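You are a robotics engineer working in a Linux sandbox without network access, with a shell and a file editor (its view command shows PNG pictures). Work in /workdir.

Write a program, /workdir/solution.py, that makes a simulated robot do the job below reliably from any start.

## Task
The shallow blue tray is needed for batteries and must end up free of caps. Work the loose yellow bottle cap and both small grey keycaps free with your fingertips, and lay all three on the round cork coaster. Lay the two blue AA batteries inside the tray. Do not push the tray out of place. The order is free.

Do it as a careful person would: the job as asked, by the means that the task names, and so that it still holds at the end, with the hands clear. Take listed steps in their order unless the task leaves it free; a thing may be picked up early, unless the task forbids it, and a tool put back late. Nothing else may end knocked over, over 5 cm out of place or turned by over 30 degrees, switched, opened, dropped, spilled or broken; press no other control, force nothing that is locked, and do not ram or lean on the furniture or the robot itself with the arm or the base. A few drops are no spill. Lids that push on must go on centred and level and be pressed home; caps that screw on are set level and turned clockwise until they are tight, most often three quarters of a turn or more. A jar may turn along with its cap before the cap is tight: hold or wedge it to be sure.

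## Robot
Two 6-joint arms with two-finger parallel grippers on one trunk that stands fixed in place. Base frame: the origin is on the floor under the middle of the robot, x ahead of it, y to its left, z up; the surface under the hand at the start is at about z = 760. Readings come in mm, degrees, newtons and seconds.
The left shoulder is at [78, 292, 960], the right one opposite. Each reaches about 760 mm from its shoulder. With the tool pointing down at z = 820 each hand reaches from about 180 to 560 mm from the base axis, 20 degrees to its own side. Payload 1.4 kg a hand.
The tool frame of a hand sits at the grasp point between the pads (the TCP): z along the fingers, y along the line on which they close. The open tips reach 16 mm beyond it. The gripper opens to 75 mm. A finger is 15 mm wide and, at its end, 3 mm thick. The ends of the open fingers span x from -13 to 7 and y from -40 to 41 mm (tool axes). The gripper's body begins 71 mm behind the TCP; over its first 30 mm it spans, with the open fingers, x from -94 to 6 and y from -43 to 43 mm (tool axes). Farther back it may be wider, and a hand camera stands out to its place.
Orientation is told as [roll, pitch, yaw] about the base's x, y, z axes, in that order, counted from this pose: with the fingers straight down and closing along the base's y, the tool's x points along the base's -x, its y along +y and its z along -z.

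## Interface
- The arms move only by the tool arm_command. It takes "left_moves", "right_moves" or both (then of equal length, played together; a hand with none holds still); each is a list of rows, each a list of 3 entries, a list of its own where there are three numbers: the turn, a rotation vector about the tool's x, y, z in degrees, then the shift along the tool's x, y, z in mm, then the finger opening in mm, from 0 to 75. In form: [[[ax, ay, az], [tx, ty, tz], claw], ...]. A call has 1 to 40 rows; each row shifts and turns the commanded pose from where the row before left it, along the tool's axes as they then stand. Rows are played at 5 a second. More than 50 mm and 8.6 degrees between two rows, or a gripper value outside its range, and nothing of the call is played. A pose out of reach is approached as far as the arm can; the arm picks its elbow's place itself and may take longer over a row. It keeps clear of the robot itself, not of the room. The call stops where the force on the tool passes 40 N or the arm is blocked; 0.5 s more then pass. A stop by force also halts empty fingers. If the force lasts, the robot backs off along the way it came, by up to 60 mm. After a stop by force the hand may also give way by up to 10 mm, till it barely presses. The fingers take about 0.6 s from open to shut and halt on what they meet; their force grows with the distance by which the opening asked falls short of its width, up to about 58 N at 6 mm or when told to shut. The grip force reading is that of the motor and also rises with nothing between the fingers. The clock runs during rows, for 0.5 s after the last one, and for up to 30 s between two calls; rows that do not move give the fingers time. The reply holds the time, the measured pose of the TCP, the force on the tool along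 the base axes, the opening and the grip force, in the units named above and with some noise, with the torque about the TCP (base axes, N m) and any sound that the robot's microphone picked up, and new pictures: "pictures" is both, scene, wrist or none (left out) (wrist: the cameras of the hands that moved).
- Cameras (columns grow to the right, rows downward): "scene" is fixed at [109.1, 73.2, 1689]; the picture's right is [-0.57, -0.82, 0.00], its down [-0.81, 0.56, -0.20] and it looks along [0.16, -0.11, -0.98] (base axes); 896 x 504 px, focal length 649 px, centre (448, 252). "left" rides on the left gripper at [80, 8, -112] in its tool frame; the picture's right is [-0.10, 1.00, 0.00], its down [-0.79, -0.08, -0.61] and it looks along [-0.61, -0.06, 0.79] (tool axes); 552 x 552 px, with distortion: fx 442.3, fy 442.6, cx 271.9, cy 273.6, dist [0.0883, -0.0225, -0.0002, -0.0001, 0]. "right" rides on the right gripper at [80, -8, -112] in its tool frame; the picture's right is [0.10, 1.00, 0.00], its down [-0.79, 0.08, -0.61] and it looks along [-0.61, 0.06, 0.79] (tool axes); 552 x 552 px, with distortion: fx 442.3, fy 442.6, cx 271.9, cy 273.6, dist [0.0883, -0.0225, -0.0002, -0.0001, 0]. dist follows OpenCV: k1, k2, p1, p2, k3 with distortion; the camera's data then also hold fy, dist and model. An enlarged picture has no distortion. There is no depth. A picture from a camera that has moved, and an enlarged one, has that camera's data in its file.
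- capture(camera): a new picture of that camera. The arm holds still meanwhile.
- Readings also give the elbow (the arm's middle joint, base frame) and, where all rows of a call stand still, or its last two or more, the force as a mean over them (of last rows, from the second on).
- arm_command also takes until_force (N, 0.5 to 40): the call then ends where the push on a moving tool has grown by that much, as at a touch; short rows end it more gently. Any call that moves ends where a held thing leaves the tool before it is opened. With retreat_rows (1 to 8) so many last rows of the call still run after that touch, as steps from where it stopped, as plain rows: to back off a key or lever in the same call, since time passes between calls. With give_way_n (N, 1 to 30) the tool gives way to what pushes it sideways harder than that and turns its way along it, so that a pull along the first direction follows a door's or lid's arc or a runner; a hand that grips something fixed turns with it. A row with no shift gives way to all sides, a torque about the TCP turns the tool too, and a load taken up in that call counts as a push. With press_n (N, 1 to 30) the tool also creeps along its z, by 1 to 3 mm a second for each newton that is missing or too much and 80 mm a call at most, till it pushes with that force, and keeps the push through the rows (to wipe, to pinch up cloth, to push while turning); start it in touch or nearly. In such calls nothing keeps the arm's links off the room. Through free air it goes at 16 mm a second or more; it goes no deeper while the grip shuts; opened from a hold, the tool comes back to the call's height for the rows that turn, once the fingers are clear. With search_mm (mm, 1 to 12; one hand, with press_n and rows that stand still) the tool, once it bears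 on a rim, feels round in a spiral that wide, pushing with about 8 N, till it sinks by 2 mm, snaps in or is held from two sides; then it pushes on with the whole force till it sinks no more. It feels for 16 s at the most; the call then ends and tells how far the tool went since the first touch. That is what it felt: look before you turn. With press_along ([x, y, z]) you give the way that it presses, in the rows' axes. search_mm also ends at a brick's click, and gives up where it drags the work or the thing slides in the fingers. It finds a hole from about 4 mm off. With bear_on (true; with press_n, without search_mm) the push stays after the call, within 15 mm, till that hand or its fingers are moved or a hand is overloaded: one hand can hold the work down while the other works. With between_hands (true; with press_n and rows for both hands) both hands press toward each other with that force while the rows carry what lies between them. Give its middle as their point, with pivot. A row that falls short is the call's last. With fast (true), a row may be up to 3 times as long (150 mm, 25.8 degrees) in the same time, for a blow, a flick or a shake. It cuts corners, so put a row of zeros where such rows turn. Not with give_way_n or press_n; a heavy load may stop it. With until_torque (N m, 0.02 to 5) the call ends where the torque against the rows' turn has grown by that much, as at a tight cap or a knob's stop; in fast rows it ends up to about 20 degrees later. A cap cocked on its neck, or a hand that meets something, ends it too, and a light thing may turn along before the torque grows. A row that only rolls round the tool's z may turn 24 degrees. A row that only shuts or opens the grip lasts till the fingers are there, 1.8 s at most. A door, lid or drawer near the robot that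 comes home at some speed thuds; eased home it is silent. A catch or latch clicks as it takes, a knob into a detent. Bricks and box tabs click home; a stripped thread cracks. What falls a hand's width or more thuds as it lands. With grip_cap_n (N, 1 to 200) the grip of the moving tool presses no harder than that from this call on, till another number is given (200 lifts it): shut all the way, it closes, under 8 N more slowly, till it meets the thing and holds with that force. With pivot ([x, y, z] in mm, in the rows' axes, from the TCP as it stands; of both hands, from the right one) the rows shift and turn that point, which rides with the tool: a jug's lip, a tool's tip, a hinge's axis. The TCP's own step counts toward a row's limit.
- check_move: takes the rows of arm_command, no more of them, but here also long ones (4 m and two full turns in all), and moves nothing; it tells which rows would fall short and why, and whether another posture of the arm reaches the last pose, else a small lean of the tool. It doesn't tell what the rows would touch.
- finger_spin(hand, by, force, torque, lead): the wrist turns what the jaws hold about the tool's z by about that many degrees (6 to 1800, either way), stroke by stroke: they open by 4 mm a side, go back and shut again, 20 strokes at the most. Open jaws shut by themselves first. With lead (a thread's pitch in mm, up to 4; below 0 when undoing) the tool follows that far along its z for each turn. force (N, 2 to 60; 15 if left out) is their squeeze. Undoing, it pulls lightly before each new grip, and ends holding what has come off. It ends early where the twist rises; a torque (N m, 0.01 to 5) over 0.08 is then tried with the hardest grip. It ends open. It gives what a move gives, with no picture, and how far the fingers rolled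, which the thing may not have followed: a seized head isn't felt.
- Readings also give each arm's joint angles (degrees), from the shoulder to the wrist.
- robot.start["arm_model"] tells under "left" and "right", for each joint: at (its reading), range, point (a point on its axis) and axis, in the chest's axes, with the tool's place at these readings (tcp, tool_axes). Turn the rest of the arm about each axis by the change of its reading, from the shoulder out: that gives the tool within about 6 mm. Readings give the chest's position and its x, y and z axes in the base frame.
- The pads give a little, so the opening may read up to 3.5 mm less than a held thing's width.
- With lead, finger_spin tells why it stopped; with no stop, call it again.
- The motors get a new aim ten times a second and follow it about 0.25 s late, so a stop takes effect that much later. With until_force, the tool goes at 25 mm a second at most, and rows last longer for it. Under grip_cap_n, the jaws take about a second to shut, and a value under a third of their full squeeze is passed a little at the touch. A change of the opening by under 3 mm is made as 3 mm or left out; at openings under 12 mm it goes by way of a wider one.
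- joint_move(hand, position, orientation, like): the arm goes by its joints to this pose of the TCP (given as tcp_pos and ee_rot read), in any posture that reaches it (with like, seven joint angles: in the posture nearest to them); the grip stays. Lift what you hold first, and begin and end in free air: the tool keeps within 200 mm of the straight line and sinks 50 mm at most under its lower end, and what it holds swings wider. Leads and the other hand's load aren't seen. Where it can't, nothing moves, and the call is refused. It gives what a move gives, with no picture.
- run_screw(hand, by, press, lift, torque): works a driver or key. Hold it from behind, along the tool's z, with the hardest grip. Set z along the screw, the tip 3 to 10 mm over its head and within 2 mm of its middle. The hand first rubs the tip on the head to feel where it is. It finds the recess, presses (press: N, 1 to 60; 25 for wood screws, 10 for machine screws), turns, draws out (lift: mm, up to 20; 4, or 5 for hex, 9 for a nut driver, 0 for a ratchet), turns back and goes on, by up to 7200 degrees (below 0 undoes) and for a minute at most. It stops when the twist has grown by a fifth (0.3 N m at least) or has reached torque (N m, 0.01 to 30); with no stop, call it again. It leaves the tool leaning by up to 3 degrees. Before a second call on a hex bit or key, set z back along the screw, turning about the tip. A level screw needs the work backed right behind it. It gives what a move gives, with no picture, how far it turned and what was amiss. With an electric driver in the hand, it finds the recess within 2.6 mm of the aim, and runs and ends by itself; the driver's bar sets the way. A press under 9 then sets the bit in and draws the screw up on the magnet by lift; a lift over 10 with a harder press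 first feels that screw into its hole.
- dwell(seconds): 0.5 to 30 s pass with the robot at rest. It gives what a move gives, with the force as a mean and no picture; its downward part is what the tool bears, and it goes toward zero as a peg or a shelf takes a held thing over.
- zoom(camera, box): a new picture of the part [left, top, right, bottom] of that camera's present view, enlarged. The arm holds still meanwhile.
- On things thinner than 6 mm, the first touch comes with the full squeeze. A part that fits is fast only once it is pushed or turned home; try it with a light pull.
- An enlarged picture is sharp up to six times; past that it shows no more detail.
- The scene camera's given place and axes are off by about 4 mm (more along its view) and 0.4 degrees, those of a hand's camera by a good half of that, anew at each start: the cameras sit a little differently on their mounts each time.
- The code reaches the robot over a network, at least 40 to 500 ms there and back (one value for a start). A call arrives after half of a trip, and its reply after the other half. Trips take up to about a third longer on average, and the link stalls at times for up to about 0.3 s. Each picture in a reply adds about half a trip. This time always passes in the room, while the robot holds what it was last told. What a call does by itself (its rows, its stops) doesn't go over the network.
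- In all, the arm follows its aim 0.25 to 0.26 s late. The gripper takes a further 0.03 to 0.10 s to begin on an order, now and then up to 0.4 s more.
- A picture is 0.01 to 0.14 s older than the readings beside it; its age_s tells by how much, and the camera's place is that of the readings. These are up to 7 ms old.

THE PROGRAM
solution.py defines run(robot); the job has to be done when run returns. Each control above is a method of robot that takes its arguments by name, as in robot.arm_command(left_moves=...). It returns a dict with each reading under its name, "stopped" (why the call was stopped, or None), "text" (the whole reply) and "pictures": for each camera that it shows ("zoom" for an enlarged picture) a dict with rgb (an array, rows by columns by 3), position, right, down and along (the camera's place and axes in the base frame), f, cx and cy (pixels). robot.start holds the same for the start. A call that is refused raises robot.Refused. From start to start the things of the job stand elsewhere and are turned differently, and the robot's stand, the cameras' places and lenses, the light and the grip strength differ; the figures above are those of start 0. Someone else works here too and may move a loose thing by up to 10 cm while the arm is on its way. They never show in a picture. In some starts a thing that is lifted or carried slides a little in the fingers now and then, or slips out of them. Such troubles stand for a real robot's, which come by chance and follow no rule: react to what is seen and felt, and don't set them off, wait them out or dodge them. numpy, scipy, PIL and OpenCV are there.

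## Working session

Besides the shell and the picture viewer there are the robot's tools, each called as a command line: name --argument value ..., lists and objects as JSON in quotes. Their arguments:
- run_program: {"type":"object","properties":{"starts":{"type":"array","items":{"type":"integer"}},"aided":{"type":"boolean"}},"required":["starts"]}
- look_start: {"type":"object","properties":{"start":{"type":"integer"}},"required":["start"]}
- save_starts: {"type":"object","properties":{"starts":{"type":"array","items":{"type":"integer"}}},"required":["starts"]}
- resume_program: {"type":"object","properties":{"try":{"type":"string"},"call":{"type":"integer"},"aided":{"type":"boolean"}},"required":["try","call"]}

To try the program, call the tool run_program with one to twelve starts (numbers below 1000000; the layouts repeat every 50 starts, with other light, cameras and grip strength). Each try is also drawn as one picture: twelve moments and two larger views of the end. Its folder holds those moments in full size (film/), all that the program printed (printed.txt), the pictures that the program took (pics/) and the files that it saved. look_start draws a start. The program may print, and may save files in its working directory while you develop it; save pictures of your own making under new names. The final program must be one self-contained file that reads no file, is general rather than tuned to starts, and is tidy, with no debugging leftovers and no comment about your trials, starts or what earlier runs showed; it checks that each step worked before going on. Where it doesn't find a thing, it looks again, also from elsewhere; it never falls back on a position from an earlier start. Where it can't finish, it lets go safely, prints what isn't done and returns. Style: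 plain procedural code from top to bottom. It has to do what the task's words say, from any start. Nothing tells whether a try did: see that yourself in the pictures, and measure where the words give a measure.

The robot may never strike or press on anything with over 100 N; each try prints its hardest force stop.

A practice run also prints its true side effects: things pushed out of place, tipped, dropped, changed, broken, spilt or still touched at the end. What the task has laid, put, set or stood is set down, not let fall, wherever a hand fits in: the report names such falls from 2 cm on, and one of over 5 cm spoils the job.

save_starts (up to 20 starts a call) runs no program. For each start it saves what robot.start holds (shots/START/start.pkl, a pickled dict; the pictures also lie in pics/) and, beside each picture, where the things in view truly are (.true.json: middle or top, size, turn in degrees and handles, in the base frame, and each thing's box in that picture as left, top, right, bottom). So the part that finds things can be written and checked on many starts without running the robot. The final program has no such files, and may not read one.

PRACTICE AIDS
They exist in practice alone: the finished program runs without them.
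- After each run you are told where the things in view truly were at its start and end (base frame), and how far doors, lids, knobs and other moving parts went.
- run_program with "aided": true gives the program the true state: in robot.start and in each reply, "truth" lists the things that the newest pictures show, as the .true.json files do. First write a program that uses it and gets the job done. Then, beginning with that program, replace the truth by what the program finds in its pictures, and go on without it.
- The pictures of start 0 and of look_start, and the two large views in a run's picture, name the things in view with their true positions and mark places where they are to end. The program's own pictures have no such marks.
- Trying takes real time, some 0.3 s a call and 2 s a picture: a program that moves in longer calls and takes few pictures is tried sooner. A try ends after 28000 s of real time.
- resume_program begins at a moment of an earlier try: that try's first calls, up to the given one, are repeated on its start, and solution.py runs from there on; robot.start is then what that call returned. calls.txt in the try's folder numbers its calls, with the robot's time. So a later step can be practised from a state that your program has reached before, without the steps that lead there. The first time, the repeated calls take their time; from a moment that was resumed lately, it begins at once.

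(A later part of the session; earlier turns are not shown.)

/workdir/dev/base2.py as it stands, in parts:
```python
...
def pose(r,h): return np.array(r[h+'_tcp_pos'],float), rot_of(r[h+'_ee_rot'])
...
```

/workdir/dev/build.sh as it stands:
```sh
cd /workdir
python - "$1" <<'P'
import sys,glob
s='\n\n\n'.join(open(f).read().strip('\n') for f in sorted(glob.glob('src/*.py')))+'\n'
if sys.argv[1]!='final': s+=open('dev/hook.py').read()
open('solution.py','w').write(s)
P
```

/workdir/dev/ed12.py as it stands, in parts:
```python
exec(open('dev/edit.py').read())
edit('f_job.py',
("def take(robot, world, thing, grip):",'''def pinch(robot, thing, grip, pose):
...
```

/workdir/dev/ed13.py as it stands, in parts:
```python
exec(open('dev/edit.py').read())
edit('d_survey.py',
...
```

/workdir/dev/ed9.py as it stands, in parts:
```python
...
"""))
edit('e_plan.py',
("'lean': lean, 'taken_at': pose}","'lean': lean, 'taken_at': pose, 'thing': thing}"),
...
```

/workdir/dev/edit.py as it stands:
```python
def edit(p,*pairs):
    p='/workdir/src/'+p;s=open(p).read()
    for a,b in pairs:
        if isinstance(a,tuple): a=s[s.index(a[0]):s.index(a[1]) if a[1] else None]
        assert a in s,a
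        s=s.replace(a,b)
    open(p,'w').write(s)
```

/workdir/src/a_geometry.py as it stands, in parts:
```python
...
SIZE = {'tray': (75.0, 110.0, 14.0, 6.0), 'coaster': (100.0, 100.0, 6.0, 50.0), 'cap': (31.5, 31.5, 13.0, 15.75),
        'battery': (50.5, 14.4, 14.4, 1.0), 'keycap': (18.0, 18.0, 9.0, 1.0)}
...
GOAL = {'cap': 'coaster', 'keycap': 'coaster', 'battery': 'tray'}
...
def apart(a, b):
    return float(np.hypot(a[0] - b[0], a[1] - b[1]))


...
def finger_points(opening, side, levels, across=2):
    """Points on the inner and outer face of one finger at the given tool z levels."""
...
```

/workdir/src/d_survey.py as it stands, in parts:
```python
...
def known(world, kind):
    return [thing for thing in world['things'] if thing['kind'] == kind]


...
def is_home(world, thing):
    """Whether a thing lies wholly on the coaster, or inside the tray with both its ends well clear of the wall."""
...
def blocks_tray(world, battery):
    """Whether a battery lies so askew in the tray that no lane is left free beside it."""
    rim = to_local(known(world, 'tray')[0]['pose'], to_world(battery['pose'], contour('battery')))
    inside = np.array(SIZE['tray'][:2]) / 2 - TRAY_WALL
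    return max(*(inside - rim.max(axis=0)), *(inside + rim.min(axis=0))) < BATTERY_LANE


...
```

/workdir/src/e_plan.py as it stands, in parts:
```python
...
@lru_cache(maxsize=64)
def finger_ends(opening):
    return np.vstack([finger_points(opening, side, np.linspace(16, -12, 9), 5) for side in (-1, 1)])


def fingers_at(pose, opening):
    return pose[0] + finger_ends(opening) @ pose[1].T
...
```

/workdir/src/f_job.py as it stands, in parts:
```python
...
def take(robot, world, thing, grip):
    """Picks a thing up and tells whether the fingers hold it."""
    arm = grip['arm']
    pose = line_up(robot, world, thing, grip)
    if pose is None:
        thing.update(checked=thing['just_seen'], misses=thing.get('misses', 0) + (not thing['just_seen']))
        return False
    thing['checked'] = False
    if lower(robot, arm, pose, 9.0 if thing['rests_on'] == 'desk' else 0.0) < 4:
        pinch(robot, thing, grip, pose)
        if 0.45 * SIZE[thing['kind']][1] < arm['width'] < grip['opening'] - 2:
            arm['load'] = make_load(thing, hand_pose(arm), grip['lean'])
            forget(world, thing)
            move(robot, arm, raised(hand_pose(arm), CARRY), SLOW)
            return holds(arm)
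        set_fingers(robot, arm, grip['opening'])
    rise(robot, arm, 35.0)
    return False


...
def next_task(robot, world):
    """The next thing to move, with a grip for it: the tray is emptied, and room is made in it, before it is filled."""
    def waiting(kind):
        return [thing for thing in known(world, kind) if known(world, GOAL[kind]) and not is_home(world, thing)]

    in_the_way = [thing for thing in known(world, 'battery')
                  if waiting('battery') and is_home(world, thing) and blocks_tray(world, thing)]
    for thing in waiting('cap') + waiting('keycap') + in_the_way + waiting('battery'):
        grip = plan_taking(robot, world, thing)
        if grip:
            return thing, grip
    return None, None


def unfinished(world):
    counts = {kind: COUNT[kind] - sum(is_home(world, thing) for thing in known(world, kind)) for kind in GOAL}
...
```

```bash
cd /workdir && cp -r src dev/src_backup_ctx2 && python - <<'E'
exec(open('dev/edit.py').read())
edit('e_plan.py',
('''def finger_ends(opening):
    return np.vstack([finger_points(opening, side, np.linspace(16, -12, 9), 5) for side in (-1, 1)])
''','''def finger_ends(opening):
    """Points on the ends of the open fingers, and on the line along which their tips will shut."""
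    ends = [finger_points(opening, side, np.linspace(16, -12, 9), 5) for side in (-1, 1)]
    return np.vstack(ends + [np.linspace([0, -opening / 2, 16], [0, opening / 2, 16], 25)])
'''))
edit('f_job.py',
('''        if 0.45 * SIZE[thing['kind']][1] < arm['width'] < grip['opening'] - 2:
''','''        if 0.45 * SIZE[thing['kind']][1] < arm['width'] < SIZE[thing['kind']][1] + 0.7:
'''),
('''    """The next thing to move, with a grip for it: the tray is emptied, and room is made in it, before it is filled."""
    def waiting(kind):
        return [thing for thing in known(world, kind) if known(world, GOAL[kind]) and not is_home(world, thing)]

    in_the_way = [thing for thing in known(world, 'battery')
                  if waiting('battery') and is_home(world, thing) and blocks_tray(world, thing)]
    for thing in waiting('cap') + waiting('keycap') + in_the_way + waiting('battery'):
''','''    """The next thing to move, with a grip for it: the tray is emptied, and room is made in it, before it is filled.

    A thing that has defied several grips waits till the others have had their turn.
    """
    def waiting(kind):
        return [thing for thing in known(world, kind) if known(world, GOAL[kind]) and not is_home(world, thing)]

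    def setbacks(thing):
        return sum(apart(pose[0], thing['pose']) < 15 for pose in world['failed_grips']) // 4

    in_the_way = [thing for thing in known(world, 'battery')
                  if waiting('battery') and is_home(world, thing) and blocks_tray(world, thing)]
    for thing in sorted(waiting('cap') + waiting('keycap') + in_the_way + waiting('battery'), key=setbacks):
'''))
E
cat dev/hook.py; cat dev/sm.py; grep -h "pinch\|width" runs/028_start235/dev.txt | head -20
```

```text
# ================= development hook
import pickle as _pk, copy as _cp, traceback as _tb
_L=[];_T=[];_S={'n':0}
np.set_printoptions(suppress=True,linewidth=200,precision=1)
def _say(*a): _T.append(' '.join(str(x) for x in a))
def _brief(w): return ' '.join(f"{t['kind'][:3]}{np.round(t['pose']).astype(int).tolist()}{'*' if t.get('just_seen') else '' if t.get('checked') else '?'}" for t in w['things']).replace(', ',',')
def _wrap(name,fn):
    f=globals()[name]
    globals()[name]=lambda *a,**k: fn(f,*a,**k)
def _play(f,robot,arm,rows,**k):
    class R:
        def arm_command(self,**kw):
            r=robot.arm_command(**kw);_S['r']=r;_S['n']+=1;return r
    ok=f(R(),arm,rows,**k);r=_S['r']
    if not ok:_say('   !!',r['stopped'],r['text'][-300:].replace('\n',' | '))
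    snd=[l for l in r['text'].split('\n') if 'sound' in l.lower() or 'thud' in l.lower()]
    if snd:_say('   sound',snd)
    return ok
_wrap('play',_play)
def _move(f,robot,arm,pose,*a,**k):
    q0=arm['joints'];ok=f(robot,arm,pose,*a,**k);p=hand_pose(arm);r=_S['r']
    _say(f"  {_S['n']} t{r['time']:.0f} move",arm['name'][0],pose[0],'err',p[0]-pose[0],'F',r[arm['name']+'_contact_force'],'w',arm['width'])
    _L.append(('move',arm['name'],pose,q0,arm['joints'],arm['aim'],arm['sag'],arm['offsets'],r[arm['name']+'_contact_force']))
    return ok
_wrap('move',_move)
def _tt(f,world,arm,view):
    _L.append(('view',_cp.deepcopy(arm),_cp.deepcopy({k:v for k,v in world.items() if k!='arms'}),_S['r'].get('truth'),_S['n']));_S['v']=sum(l[0]=='view' for l in _L)-1
    return f(world,arm,view)
_wrap('track_tray',_tt)
def _look(f,robot,world,arm,*a,**k):
    g=f(robot,world,arm,*a,**k);t=known(world,'tray')
    _say(f" V{_S['v']}",arm['name'][0],'G' if g else '-',_brief(world));return g
_wrap('look',_look)
def _step(name):
    def g(f,*a,**k):
        d=[x for x in a if isinstance(x,str)]+[f"{x['kind']}" for x in a if isinstance(x,dict) and 'kind' in x]+[f"{x['arm']['name']} yaw {wrapped(x['yaw']):.0f} lean {x['lean']}{'r%.0f'%np.degrees(np.arcsin(x['pose'][1][2,1])) if abs(x['pose'][1][2,1])>.05 else ''} open {x['opening']:.1f} merit {x['merit']:.1f}" for x in a if isinstance(x,dict) and 'merit' in x]
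        _say('>',name,*d);r=f(*a,**k);_say('<',name,r if not isinstance(r,list) else np.round(r).tolist());return r
    _wrap(name,g)
for _n in('take','lay','let_go','leads','inspect'):_step(_n)
def _sf(f,robot,arm,o):
    p=hand_pose(arm)[0];f(robot,arm,o);h=hand_pose(arm);_say('  fingers',round(o,1),'->',arm['width'],_S['r'][arm['name']+'_grip_force'],'shift',h[0]-p,'tips %.1f'%(tip_height(h,arm['width'])-DESK))
_wrap('set_fingers',_sf)
def _sv(f,arms,pic):
    _L.append(('scene',_cp.deepcopy(arms),pic));return f(arms,pic)
_wrap('scene_view',_sv)
def _run(f,robot):
    try:f(robot)
    except Exception:
        _say(_tb.format_exc());print(_tb.format_exc()[-600:])
    _pk.dump(_L,open('log.pkl','wb'));open('dev.txt','w').write('\n'.join(_T)+'\n')
_wrap('run',_run)
import sys,glob,re,pickle,numpy as np
for run in [r for a in sys.argv[1:] for r in sorted(glob.glob('/workdir/runs/'+a))]:
    o=[];v=0;w=None
    for l in open(run+'/dev.txt'):
        if l.startswith(' V'): v=int(l.split()[0][1:])
        elif l.startswith('> take'): p=l.split();o.append(f"| {p[2][:3]}{p[3][0]}{p[7]}")
        elif l.startswith('< take False'): o.append(f'X@{v}')
        elif l.startswith('< lay False'): o.append(f'LAYX@{v}')
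        elif ' move ' in l: w=l.split()[-1]
        elif l.startswith('  fingers'): p=l.split();o.append(('g' if p[1]=='0.0' else 'r')+f"{p[3] if p[1]=='0.0' else w}/{p[-1]}")
        elif l.startswith('> inspect'): o.append('i')
        elif l.startswith('> leads') and v>10: o.append('L'+l.split()[2][:3])
        elif '!!' in l: o.append(f'STOP@{v}({l[5:60].strip()})')
        elif 'Traceback' in l: o.append('CRASH')
        elif l.startswith('   sound'): o.append('SOUND')
    last={};mv=[];seen={}
    for k,l in enumerate([l for l in pickle.load(open(run+'/log.pkl','rb')) if l[0]=='view']):
        for t in l[3] or []:
            if t['name'] in('lid','spare w keycap','spare a keycap','alkaline battery') and 'centre' in t and t['centre'][2]<775:
                c=np.array(t['centre']);S=seen.setdefault(t['name'].replace('spare ','').replace('alkaline ','')[:3],[])
                if all(np.abs(c-p).max()>2.5 for _,p in S): S.append((k,c))
            if t['name'] in('battery tray','coaster') and 'centre' in t:
                c=np.array([*t['centre'][:2],t['yaw']]);n=t['name'][-4:]
                if n in last:
                    d=c-last[n];d[2]=(d[2]+90)%180-90
                    if np.abs(d).max()>1: mv.append(f"{n}@{k}{d.astype(int).tolist()}")
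                last[n]=c
    mv+=[f"\n    {n}: "+' '.join(f'@{k}{c.astype(int).tolist()}'.replace(' ','') for k,c in S) for n,S in seen.items() if len(S)>(4 if n=='bat' else 2)]
    if '-q' in sys.argv: o=[]
    print(run.split('/')[-1].replace('_start',':'),f'V{v}',*o,*mv)
```

```bash
cd /workdir && cat src/b_vision.py
```

```text
# ---------------------------------------------------------------- cameras

def make_camera(picture):
    return {'position': np.array(picture['position'], float),
            'axes': np.array([picture['right'], picture['down'], picture['along']], float),
            'focal': np.array([picture['f'], picture.get('fy', picture['f'])]),
            'centre': np.array([picture['cx'], picture['cy']]), 'bend': picture.get('dist', (0.0, 0.0))[:2]}


def project(camera, points):
    seen = (points - camera['position']) @ camera['axes'].T
    flat = seen[..., :2] / np.maximum(seen[..., 2:], 1.0)
    square = np.minimum((flat ** 2).sum(axis=-1, keepdims=True), 1.5)
    stretch = 1 + camera['bend'][0] * square + camera['bend'][1] * square ** 2
    return flat * stretch * camera['focal'] + camera['centre']


def camera_on_tool(arm, picture):
    """A hand camera's place in its tool's frame."""
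    position, axes, _ = forward(arm, arm['joints'])
    camera = make_camera(picture)
    place = (camera['position'] + arm['bias'] - position) @ axes + arm['mount']
    return dict(camera, position=place, axes=camera['axes'] @ axes)


def camera_in_world(arm, on_tool, offsets):
    position, axes, _ = forward(arm, arm['joints'] + offsets)
    return dict(on_tool, position=position + axes @ on_tool['position'], axes=on_tool['axes'] @ axes.T)


def sample(image, pixels, outside=np.nan):
    pixels = pixels.astype(np.float32)
    return cv2.remap(image, pixels[..., 0], pixels[..., 1], cv2.INTER_LINEAR, borderValue=(outside,) * 3)


def blur(image, sigma):
    return cv2.GaussianBlur(image.astype(np.float32), (0, 0), sigma)


def disc(diameter):
    return cv2.getStructuringElement(cv2.MORPH_ELLIPSE, (int(diameter) | 1,) * 2)


def ramp(values, zero, one):
    return np.clip((values - zero) / (one - zero), 0, 1)


def blueness(rgb):
    return (rgb[..., 2] - rgb[..., 0]) / (rgb[..., 2] + rgb[..., 0] + 10)


def wood_colour(rgb):
    """The desk's colour where it is lit, by which a camera's pictures are balanced."""
    pixels = blur(rgb, 1.5).reshape(-1, 3)
    pixels = pixels[(blueness(pixels) < -0.23) & (pixels[:, 0] < 252) & (pixels[:, 1] > 0.65 * pixels[:, 0])]
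    if len(pixels) < 1000:
        return WOOD
    return np.median(pixels[pixels[:, 1] >= np.median(pixels[:, 1])], axis=0)


def hand_mask(arm, on_tool, shape):
    """Where a hand hides the desk from its own camera."""
    parts = [finger_points(arm['width'], side, FINGER[k:k + 2, 0]) for side in (-1, 1) for k in (0, 1)]
    if arm['load']:
        parts.append(arm['load']['hull'])
    mask = np.zeros(shape, np.uint8)
    for part in parts:
        cv2.fillConvexPoly(mask, cv2.convexHull(project(on_tool, part).round().astype(np.int32)), 1)
    mask[int(0.75 * shape[0]):] = 1
    return cv2.dilate(mask, np.ones((9, 9), np.uint8))


def arms_mask(arms, camera, shape):
    """Where the arms may hide the desk from the scene camera."""
    mask = np.zeros(shape, np.uint8)
    for arm in arms:
        position, axes = hand_pose(arm)
        for z in np.linspace(-220, -25, 8):
            centre = position + axes @ [-30, 0, z]
            depth = (centre - camera['position']) @ camera['axes'][2]
            if depth > 100:
                pixel = project(camera, centre).round().astype(int).tolist()
                cv2.circle(mask, pixel, int(65 * camera['focal'][0] / depth), 1, -1)
    return mask


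def make_view(picture, camera, hidden, middle, span):
    """A colour-balanced picture of a part of the desk, with a map for each kind of thing of what looks like it."""
    sharp = blur(picture['rgb'] * (WOOD / wood_colour(picture['rgb'])), 0.8)
    rgb = blur(sharp, 0.8)
    blue = blueness(rgb)
    green_red = (rgb[..., 1] + 3) / (rgb[..., 0] + 3)
    green_blue = (rgb[..., 1] + 3) / (rgb[..., 2] + 3)
    red = (np.log((rgb + 5) / (WOOD + 5)) @ CORK_TINT).astype(np.float32)
    red -= np.median(np.r_[red[(blue < -0.25) & (rgb[..., 1] > 50)], 0])
    maps = {'tray': ramp(blue, -0.15, 0.05) * ramp(green_blue, 1.3, 1.12) * ramp(green_blue, 0.7, 0.82),
            'coaster': ramp(blue, -0.2, -0.28) * ramp(red, 0.03, 0.055) * ramp(red, 0.25, 0.18),
            'cap': ramp(green_blue, 2.0, 2.6) * ramp(green_red, 0.58, 0.66),
            'battery': ramp(blue, -0.03, 0.09) * ramp(green_blue, 0.92, 0.76),
            'keycap': ramp(blue, -0.3, -0.2) * ramp(blue, 0.1, 0.0) * ramp(rgb[..., 1], 150, 110)}
    maps['ground'] = np.maximum(maps['tray'], ramp(blue, -0.2, -0.28) * ramp(rgb[..., 1], 35, 60))
    yellow = ramp(green_blue, 2.4, 4.2)
    laden = cv2.dilate(np.maximum(yellow, maps['keycap']), disc(5))
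    return {'camera': camera, 'sharp': sharp, 'blue': blue, 'red': red, 'yellow': yellow, 'laden': laden, 'maps': maps,
            'clear': (1 - hidden).astype(np.float32), 'middle': middle, 'span': span}


def hand_view(arm, picture):
    on_tool = camera_on_tool(arm, picture)
    camera = camera_in_world(arm, on_tool, arm['offsets'])
    position, axes = hand_pose(arm)
    middle = position + axes[:, 2] * (DESK - position[2]) / axes[2, 2]
    sight = 0.55 * np.linalg.norm(camera['position'] - middle)
    hidden = hand_mask(arm, on_tool, picture['rgb'].shape[:2])
    view = make_view(picture, camera, hidden, middle[:2], (sight + 60, sight + 60))
    return dict(view, on_tool=on_tool, sight=sight)


def scene_view(arms, picture):
    camera = make_camera(picture)
    return make_view(picture, camera, arms_mask(arms, camera, picture['rgb'].shape[:2]), (400, 0), (260, 440))


# ---------------------------------------------------------------- finding things

def without_large_patches(likeness, width, area):
    """Drops from a map the patches that are too large to be the thing."""
    mask = cv2.morphologyEx((blur(likeness, 1.0) > 0.5).astype(np.uint8), cv2.MORPH_OPEN, disc(0.6 * width))
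    _, labels, stats, _ = cv2.connectedComponentsWithStats(mask)
    large = (stats[labels, cv2.CC_STAT_AREA] > 4 * area) & (labels > 0)
    return likeness * (cv2.dilate(large.astype(np.uint8), disc(0.6 * width)) == 0)


def seen_share(view, thing):
    """How much of a thing's place shows in a view."""
    rim = contour(thing['kind'], 8.0, -1.0)
    points = to_world(thing['pose'], np.vstack([rim, (rim + np.roll(rim, 1, axis=0)) * [0.35, 0.35, 0.5]]), DESK)
    return float(sample(view['clear'], project(view['camera'], points)[None], 0.0).mean())


def covered_by(view, things, margin, levels=(0.0, 14.0)):
    """The part of a picture that the outlines of some things cover, widened by a margin and between two levels."""
    mask = np.zeros(view['clear'].shape, np.uint8)
    for thing in things:
        rims = np.vstack([contour(thing['kind'], z, -margin) for z in levels])
        pixels = project(view['camera'], to_world(thing['pose'], rims, DESK))
        cv2.fillConvexPoly(mask, cv2.convexHull(pixels.round().astype(np.int32)), 1)
    return mask > 0


def spot(view, kind):
    """Rough poses of things of one kind, by matching their footprint on a plan of the desk."""
    cell = 1.25
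    xs, ys = (np.arange(middle - half, middle + half, cell) for middle, half in zip(view['middle'], view['span']))
    level = DESK + 3 if kind == 'coaster' else PLAN_LEVEL
    grid = np.stack(np.meshgrid(xs, ys, [level], indexing='ij'), axis=-1)[:, :, 0]
    pixels = project(view['camera'], grid)
    clear = sample(view['clear'], pixels, 0.0) > 0.99
    ground = sample(view['maps']['ground'], pixels, 0.0) * clear
    length, width, _, radius = SIZE[kind]
    length = SLEEVE if kind == 'battery' else length
    likeness = sample(view['maps'][kind], pixels, 0.0) * clear
    if kind == 'coaster':
        clear &= sample(view['laden'], pixels, 0.0) < 0.5
    holes = {'battery': 7, 'keycap': 7, 'tray': 36}.get(kind, 0)
    likeness = cv2.morphologyEx(likeness, cv2.MORPH_CLOSE, disc(holes / cell))
    likeness = without_large_patches(likeness, min(width, 30) / cell, length * width / cell ** 2)
    likeness = np.where(clear, likeness, 0.45 if kind == 'coaster' else 0.2).astype(np.float32)

    def zones(pose, points):
        edge = box_distance(to_local(pose, points), (length / 2, width / 2), radius)
        return edge < 0, (edge > 2) & (edge < 8)

    extent = int(0.7 * max(length, width) / cell) + 6
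    steps = np.arange(-extent, extent + 1) * cell
    patch = np.stack(np.meshgrid(steps, steps, indexing='ij'), axis=-1)
    yaws = {'tray': np.arange(-90, 90, 6), 'battery': np.arange(-90, 90, 12)}.get(kind, [0])
    matches = []
    for yaw in yaws:
        inside, around = zones(np.array([0, 0, yaw]), patch)
        matches.append(cv2.filter2D(likeness, -1, inside / inside.sum() - around / around.sum()))
    match, best_yaw = np.max(matches, axis=0), np.argmax(matches, axis=0)
    found = []
    while len(found) < COUNT[kind] + 3 and match.max() > 0.25:
        peak = np.unravel_index(match.argmax(), match.shape)
        thing = {'kind': kind, 'pose': np.r_[grid[peak][:2], yaws[best_yaw[peak]]], 'rests_on': 'desk'}
        inside, around = zones(thing['pose'], grid)
        score = likeness[inside & clear].sum() / ((inside & clear).sum() + 1) - likeness[around].mean()
        edge = distance_from(thing, grid)
        alone = ground[(edge > 5) & (edge < 10)].mean()
        found.append(dict(thing, score=float(score), alone=float(alone), seen=seen_share(view, thing)))
        match[edge < 0.35 * width] = 0
    return found


def silhouette(camera, points):
    """Samples of a convex body's outline: its points in space, and the outward directions in the picture."""
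    pixels = project(camera, points)
    hull = cv2.convexHull(pixels.astype(np.float32), returnPoints=False)[:, 0]
    samples, normals = [], []
    for a, b in zip(hull, np.roll(hull, -1)):
        run = pixels[b] - pixels[a]
        length = np.linalg.norm(run)
        normal = np.array([run[1], -run[0]]) / (length + 1e-9)
        normal *= np.sign(normal @ (pixels[a] - pixels.mean(axis=0)))
        count = int(length / 3 + 0.6)
        for share in (np.arange(count) + 0.5) / max(count, 1):
            samples.append(points[a] + share * (points[b] - points[a]))
            normals.append(normal)
    return np.reshape(samples, (-1, 3)), np.reshape(normals, (-1, 2))


def trace_edges(view, likeness, pixels, normals, reach):
    """The edge along each normal, where the likeness drops: its pixel, and whether there is one."""
    def along(image, shifts):
        return sample(image, pixels[:, None] + normals[:, None] * shifts[..., None])

    shifts = np.arange(-reach - 2.5, reach + 2.6, 0.5)
    profile = along(likeness, shifts)
    drop = np.nan_to_num(profile[:, :-10] - profile[:, 10:]) * (1 - 0.3 * (shifts[5:-5] / reach) ** 2)
    rough = shifts[5:-5][drop.argmax(axis=1)]
    near = np.arange(-3, 3.1, 0.25)
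    colours = np.nan_to_num(along(view['sharp'], rough[:, None] + near))
    change = colours[:, -1] - colours[:, 0]
    change -= 0.75 * change.mean(axis=1, keepdims=True)
    slope = np.diff((colours * change[:, None]).sum(axis=2), axis=1)
    slope = np.maximum(slope - 0.5 * slope.max(axis=1, keepdims=True), 0)
    exact = rough + slope @ (near[1:] - 0.125) / (slope.sum(axis=1) + 1e-9)
    return pixels + normals * exact[:, None], drop.max(axis=1) > 0.3


def fit_outline(view, likeness, camera, outline, guess, spread, reaches):
    """Fits a model to the edges in a picture.

    camera(values) is the camera in the model's frame, and outline(values) gives samples of the model and their normals.
    The values are held to the guess by the matrix spread. Gives the values, their covariance, and the number of samples
    that lie on an edge with their share of those in view.
    """
    values, doubt, hits, share = guess, spread @ spread.T, 0, 0.0
    for reach in reaches:
        samples, normals = outline(values)
        if len(samples) < 8:
            return guess, doubt, 0, 0.0
        pixels = project(camera(values), samples)
        in_view = np.isfinite(sample(likeness, pixels[None])[0])
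        edges, traced = trace_edges(view, likeness, pixels, normals, reach)
        if traced.sum() < 8:
            return guess, doubt, 0, 0.0
        samples, normals, edges = samples[traced], normals[traced], edges[traced]

        def misfit(scaled):
            miss = ((project(camera(guess + spread @ scaled), samples) - edges) * normals).sum(axis=1) / (reach / 5)
            return np.r_[np.sign(miss) * np.sqrt(np.log1p(miss ** 2)), scaled]

        fit = least_squares(misfit, np.linalg.solve(spread, values - guess), method='lm', max_nfev=300)
        values = guess + spread @ fit.x
        doubt = spread @ np.linalg.inv(fit.jac.T @ fit.jac) @ spread.T
        hits = int((np.abs(fit.fun[:len(samples)]) < 1.3).sum())
        share = hits / max(in_view.sum(), 1)
    return values, doubt, hits, share


def visible(view, likeness):
    return np.where(view['clear'] > 0, likeness, np.nan).astype(np.float32)


def shifted(camera, pose, foot):
    """The camera as it stands in a thing's own frame."""
    turn = rotation([0, 0, pose[2]])
    return dict(camera, position=(camera['position'] - [pose[0], pose[1], foot]) @ turn, axes=camera['axes'] @ turn)


def gauge_mount(arm, view):
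    """Finds by the fingertips how the hand camera sits on its mount."""
    likeness = 2 * (view['blue'] - np.log(view['sharp'][..., 1] + 5))
    likeness[view['blue'] > 0.03] = np.nan

    def camera(shift):
        return dict(view['on_tool'], position=view['on_tool']['position'] + shift)

    def outline(shift):
        parts = [silhouette(camera(shift), finger_points(arm['width'], side, FINGER[:2, 0])) for side in (-1, 1)]
        samples, normals = (np.vstack(part) for part in zip(*parts))
        return samples[samples[:, 2] > 0], normals[samples[:, 2] > 0]

    shift, _, hits, share = fit_outline(view, likeness, camera, outline, np.zeros(3), 3.0 * np.eye(3), (16, 8, 4))
    if hits > 50 and share > 0.8:
        arm['mount'] = arm['mount'] + shift
        arm['mount_gauged'] = True


def gauge_on_tray(arm, view, guesses, yaw_spread):
    """Fits the tray's rim and the arm's joint offsets together. Gives the tray's pose, or None if no guess fits."""
    def camera(values):
        return shifted(camera_in_world(arm, view['on_tool'], values[3:]), values[:3], DESK)

    def outline(values):
        samples, normals = silhouette(camera(values), solid('tray'))
        return samples[samples[:, 2] > 9], normals[samples[:, 2] > 9]

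    def surprise(fit):
        return np.linalg.norm(np.linalg.solve(spread[3:, 3:], fit[0][3:] - arm['offsets']))

    spread = np.diag([15.0, 15.0, yaw_spread, 0, 0, 0, 0, 0, 0])
    spread[3:, 3:] = np.linalg.cholesky(arm['doubt'] + 0.07 ** 2 * np.eye(6))
    likeness = visible(view, ramp(view['blue'], -0.15, 0.05))
    fits = [fit_outline(view, likeness, camera, outline, np.r_[guess, arm['offsets']], spread, (24, 12, 5, 3))
            for guess in guesses]
    fits = [fit for fit in fits if fit[2] >= 45 and fit[3] >= 0.8 and surprise(fit) < 7]
    if not fits:
        return None
    values, doubt, _, _ = max(fits, key=lambda fit: fit[2] - 5 * surprise(fit))
    arm['offsets'], arm['doubt'] = values[3:], doubt[3:, 3:]
    view['camera'] = camera_in_world(arm, view['on_tool'], arm['offsets'])
    return values[:3]


def closeness(view, thing):
    """How many times larger a thing looks than from the usual distance."""
    return max(1.0, 220 / np.linalg.norm(view['camera']['position'] - [*thing['pose'][:2], DESK]))


def fit_coaster(view, thing):
    """Fits the coaster's rim, and gives the share of it that shows."""
    def camera(place):
        return shifted(view['camera'], np.r_[place, 0.0], DESK)

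    def outline(place):
        return silhouette(camera(place), solid('coaster'))

    likeness = visible(view, np.where(view['laden'] < 0.5, ramp(blur(view['red'], 1.0), -0.01, 0.1), np.nan))
    place, _, hits, share = fit_outline(view, likeness, camera, outline, thing['pose'][:2], 8.0 * np.eye(2),
                                        closeness(view, thing) * np.array([18, 9, 7]))
    thing['pose'] = np.r_[place, 0.0]
    return share * (hits > 30)


def fit_cap(view, thing):
    """Fits the outline of the bottle cap or a keycap, and gives the share of it that shows."""
    kind = thing['kind']
    if kind == 'keycap':
        likeness = view['maps'][kind] - 0.8 * np.log(view['sharp'].max(axis=2) + 5)
    else:
        likeness = ramp(view['blue'], 0.1, -0.3) if thing['rests_on'] == 'tray' else view['yellow']
    if thing['rests_on'] == 'tray':
        likeness = np.where(view['over_rim'], likeness, np.nan)

    def camera(pose):
        return shifted(view['camera'], pose, FLOOR[thing['rests_on']])

    def outline(pose):
        return silhouette(camera(pose), solid(kind))

    reaches = [9 * closeness(view, thing), 5, 4]
    fits = [fit_outline(view, visible(view, likeness), camera, outline, np.r_[thing['pose'][:2], yaw],
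                        np.diag([5.0, 5.0, 25.0 if kind == 'keycap' else 0.1]), reaches)
            for yaw in ((0, 30, 60) if kind == 'keycap' else (0,))]
    thing['pose'], _, _, share = max(fits, key=lambda fit: fit[2])
    return share


def sleeve_frame(camera):
    """For a camera in a battery's frame: the ways from the axis toward the camera and square to that."""
    toward = camera['position'] * [0, 1, 1]
    toward /= np.linalg.norm(toward)
    return toward, np.cross(toward, [1, 0, 0])


def obliquity(camera):
    """For a camera in a battery's frame: the tangent of the angle by which it looks along the axis."""
    return camera['position'][0] / np.linalg.norm(camera['position'][1:])


def lengthwise(camera, along, lines):
    """The pixels of lines along a battery. Each line is given by its offset from the axis, in radii."""
    return project(camera, along[:, None] * [1, 0, 0] + BATTERY_RADIUS * lines[:, None])


def top_lines(camera):
    toward, across = sleeve_frame(camera)
    angles = np.radians(np.linspace(-40, 40, 9))[:, None]
    return np.cos(angles) * toward + np.sin(angles) * across


def sleeve_middle(view, camera):
    """How far along a battery's axis the middle of its blue sleeve lies."""
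    along = np.arange(-50, 50.1, 0.5)
    pixels = lengthwise(camera, along, top_lines(camera))
    sleeve = np.percentile(sample(view['maps']['battery'], pixels, 0.0), 70, axis=0)
    offset = np.abs(along[:, None] - along) - SLEEVE / 2
    match = ((offset < 0) * 1.0 - ((offset > 0) & (offset < 6))) @ sleeve
    return along[np.argmax(np.where(np.abs(along) < 19, match, -np.inf))]


def band_ahead(view, camera, middle):
    """Above zero if a battery's silver band seems to lie ahead of its sleeve, below zero if behind it.

    The end toward the camera counts for less, since its bare face looks like a band, too.
    """
    toward, across = sleeve_frame(camera)
    metal = []
    for side in (-1, 1):
        along = middle + side * (SLEEVE / 2 + np.arange(2.5, 10, 0.5))
        top = sample(view['blue'], lengthwise(camera, along, top_lines(camera)), 1.0)
        beside = sample(view['blue'], lengthwise(camera, along, toward + np.outer([-1.6, 1.6], across)), 1.0)
        stands_out = ramp(np.abs(top[:, None] - beside).min(axis=1), 0, 0.07)
        metal.append(((top > -0.3) & (top < 0.1)).mean() + stands_out.mean())
    return metal[1] - metal[0] - 0.65 * np.clip(obliquity(camera), -1, 1)


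def fit_battery(view, thing):
    """Fits the flanks of a battery's sleeve, then finds its middle. Gives the share of the flanks that shows."""
    def camera(pose):
        return shifted(view['camera'], pose, FLOOR[thing['rests_on']] + BATTERY_RADIUS)

    def outline(pose):
        seen_from = camera(pose)
        across = sleeve_frame(seen_from)[1]
        sides = np.repeat([-1, 1], 21)[:, None]
        samples = np.tile(np.linspace(-13, 13, 21), 2)[:, None] * [1, 0, 0] + sides * SLEEVE_RADIUS * across
        run = project(seen_from, samples + [1, 0, 0]) - project(seen_from, samples)
        normals = run[:, ::-1] * [1, -1] / np.linalg.norm(run, axis=1, keepdims=True)
        outward = project(seen_from, samples + sides * across) - project(seen_from, samples)
        return samples, normals * np.sign((normals * outward).sum(axis=1, keepdims=True))

    likeness = view['maps']['battery'] if thing['rests_on'] == 'tray' else ramp(view['blue'], -0.3, -0.05)
    pose, _, _, share = fit_outline(view, visible(view, likeness), camera, outline, thing['pose'],
                                    np.diag([3.0, 3.0, 15.0]), closeness(view, thing) * np.array([10, 7, 6]))
    axis = rotation([0, 0, pose[2]])[:, 0]
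    middle = sleeve_middle(view, camera(pose))
    before = sum(other['band'] @ axis for other in view['batteries'] if apart(other['pose'], pose) < 20)
    ahead = band_ahead(view, camera(pose), middle) + 0.7 * before
    thing.update(pose=pose + (middle + np.copysign(BAND / 2, ahead)) * axis, band=ahead * axis)
    return share


def fit_held_battery(view, load):
    """Finds how a battery sits in the fingers along its axis, by the near edge of its sleeve.

    That holds only for one that is level, as from the desk, and is not seen end on.
    """
    battery, on_tool = load['thing'], view['on_tool']
    turn = rotation([0, 0, battery['pose'][2]])
    axes = load['taken_at'][1].T @ turn
    place = on_tool['position'] - load['hull'].mean(axis=0)
    camera = dict(on_tool, position=place @ axes, axes=on_tool['axes'] @ axes)
    facing = np.sign(camera['position'][0])
    edge = facing * SLEEVE / 2 - np.copysign(BAND / 2, battery['band'] @ turn[:, 0])
    shifts = -facing * np.arange(-20, 20.1, 0.5)
    blue = np.median(sample(view['blue'], lengthwise(camera, edge + shifts, top_lines(camera)), 0.0), axis=0)
    step = np.convolve(blue, np.repeat([1, 0, -1], [8, 1, 8]) / 8, 'valid')
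    if step.max() > 0.35 and battery['rests_on'] == 'desk' and abs(obliquity(camera)) < 2.4:
        load['hull'] += shifts[8 + step.argmax()] * axes[:, 0]
```

```bash
cd /workdir && bash dev/build.sh dev && python -c "import ast;ast.parse(open('solution.py').read())" && awk 'length>120' src/*.py | head; cat runs/0[12]*/dev.txt 2>/dev/null | grep "fingers 0.0" | awk '{print $4}' | sort -n | awk '{printf "%.0f\n",$1}' | uniq -c
```

```text
      2 0
     25 13
    176 14
     64 15
     92 16
     31 17
     92 31
      2 32
```

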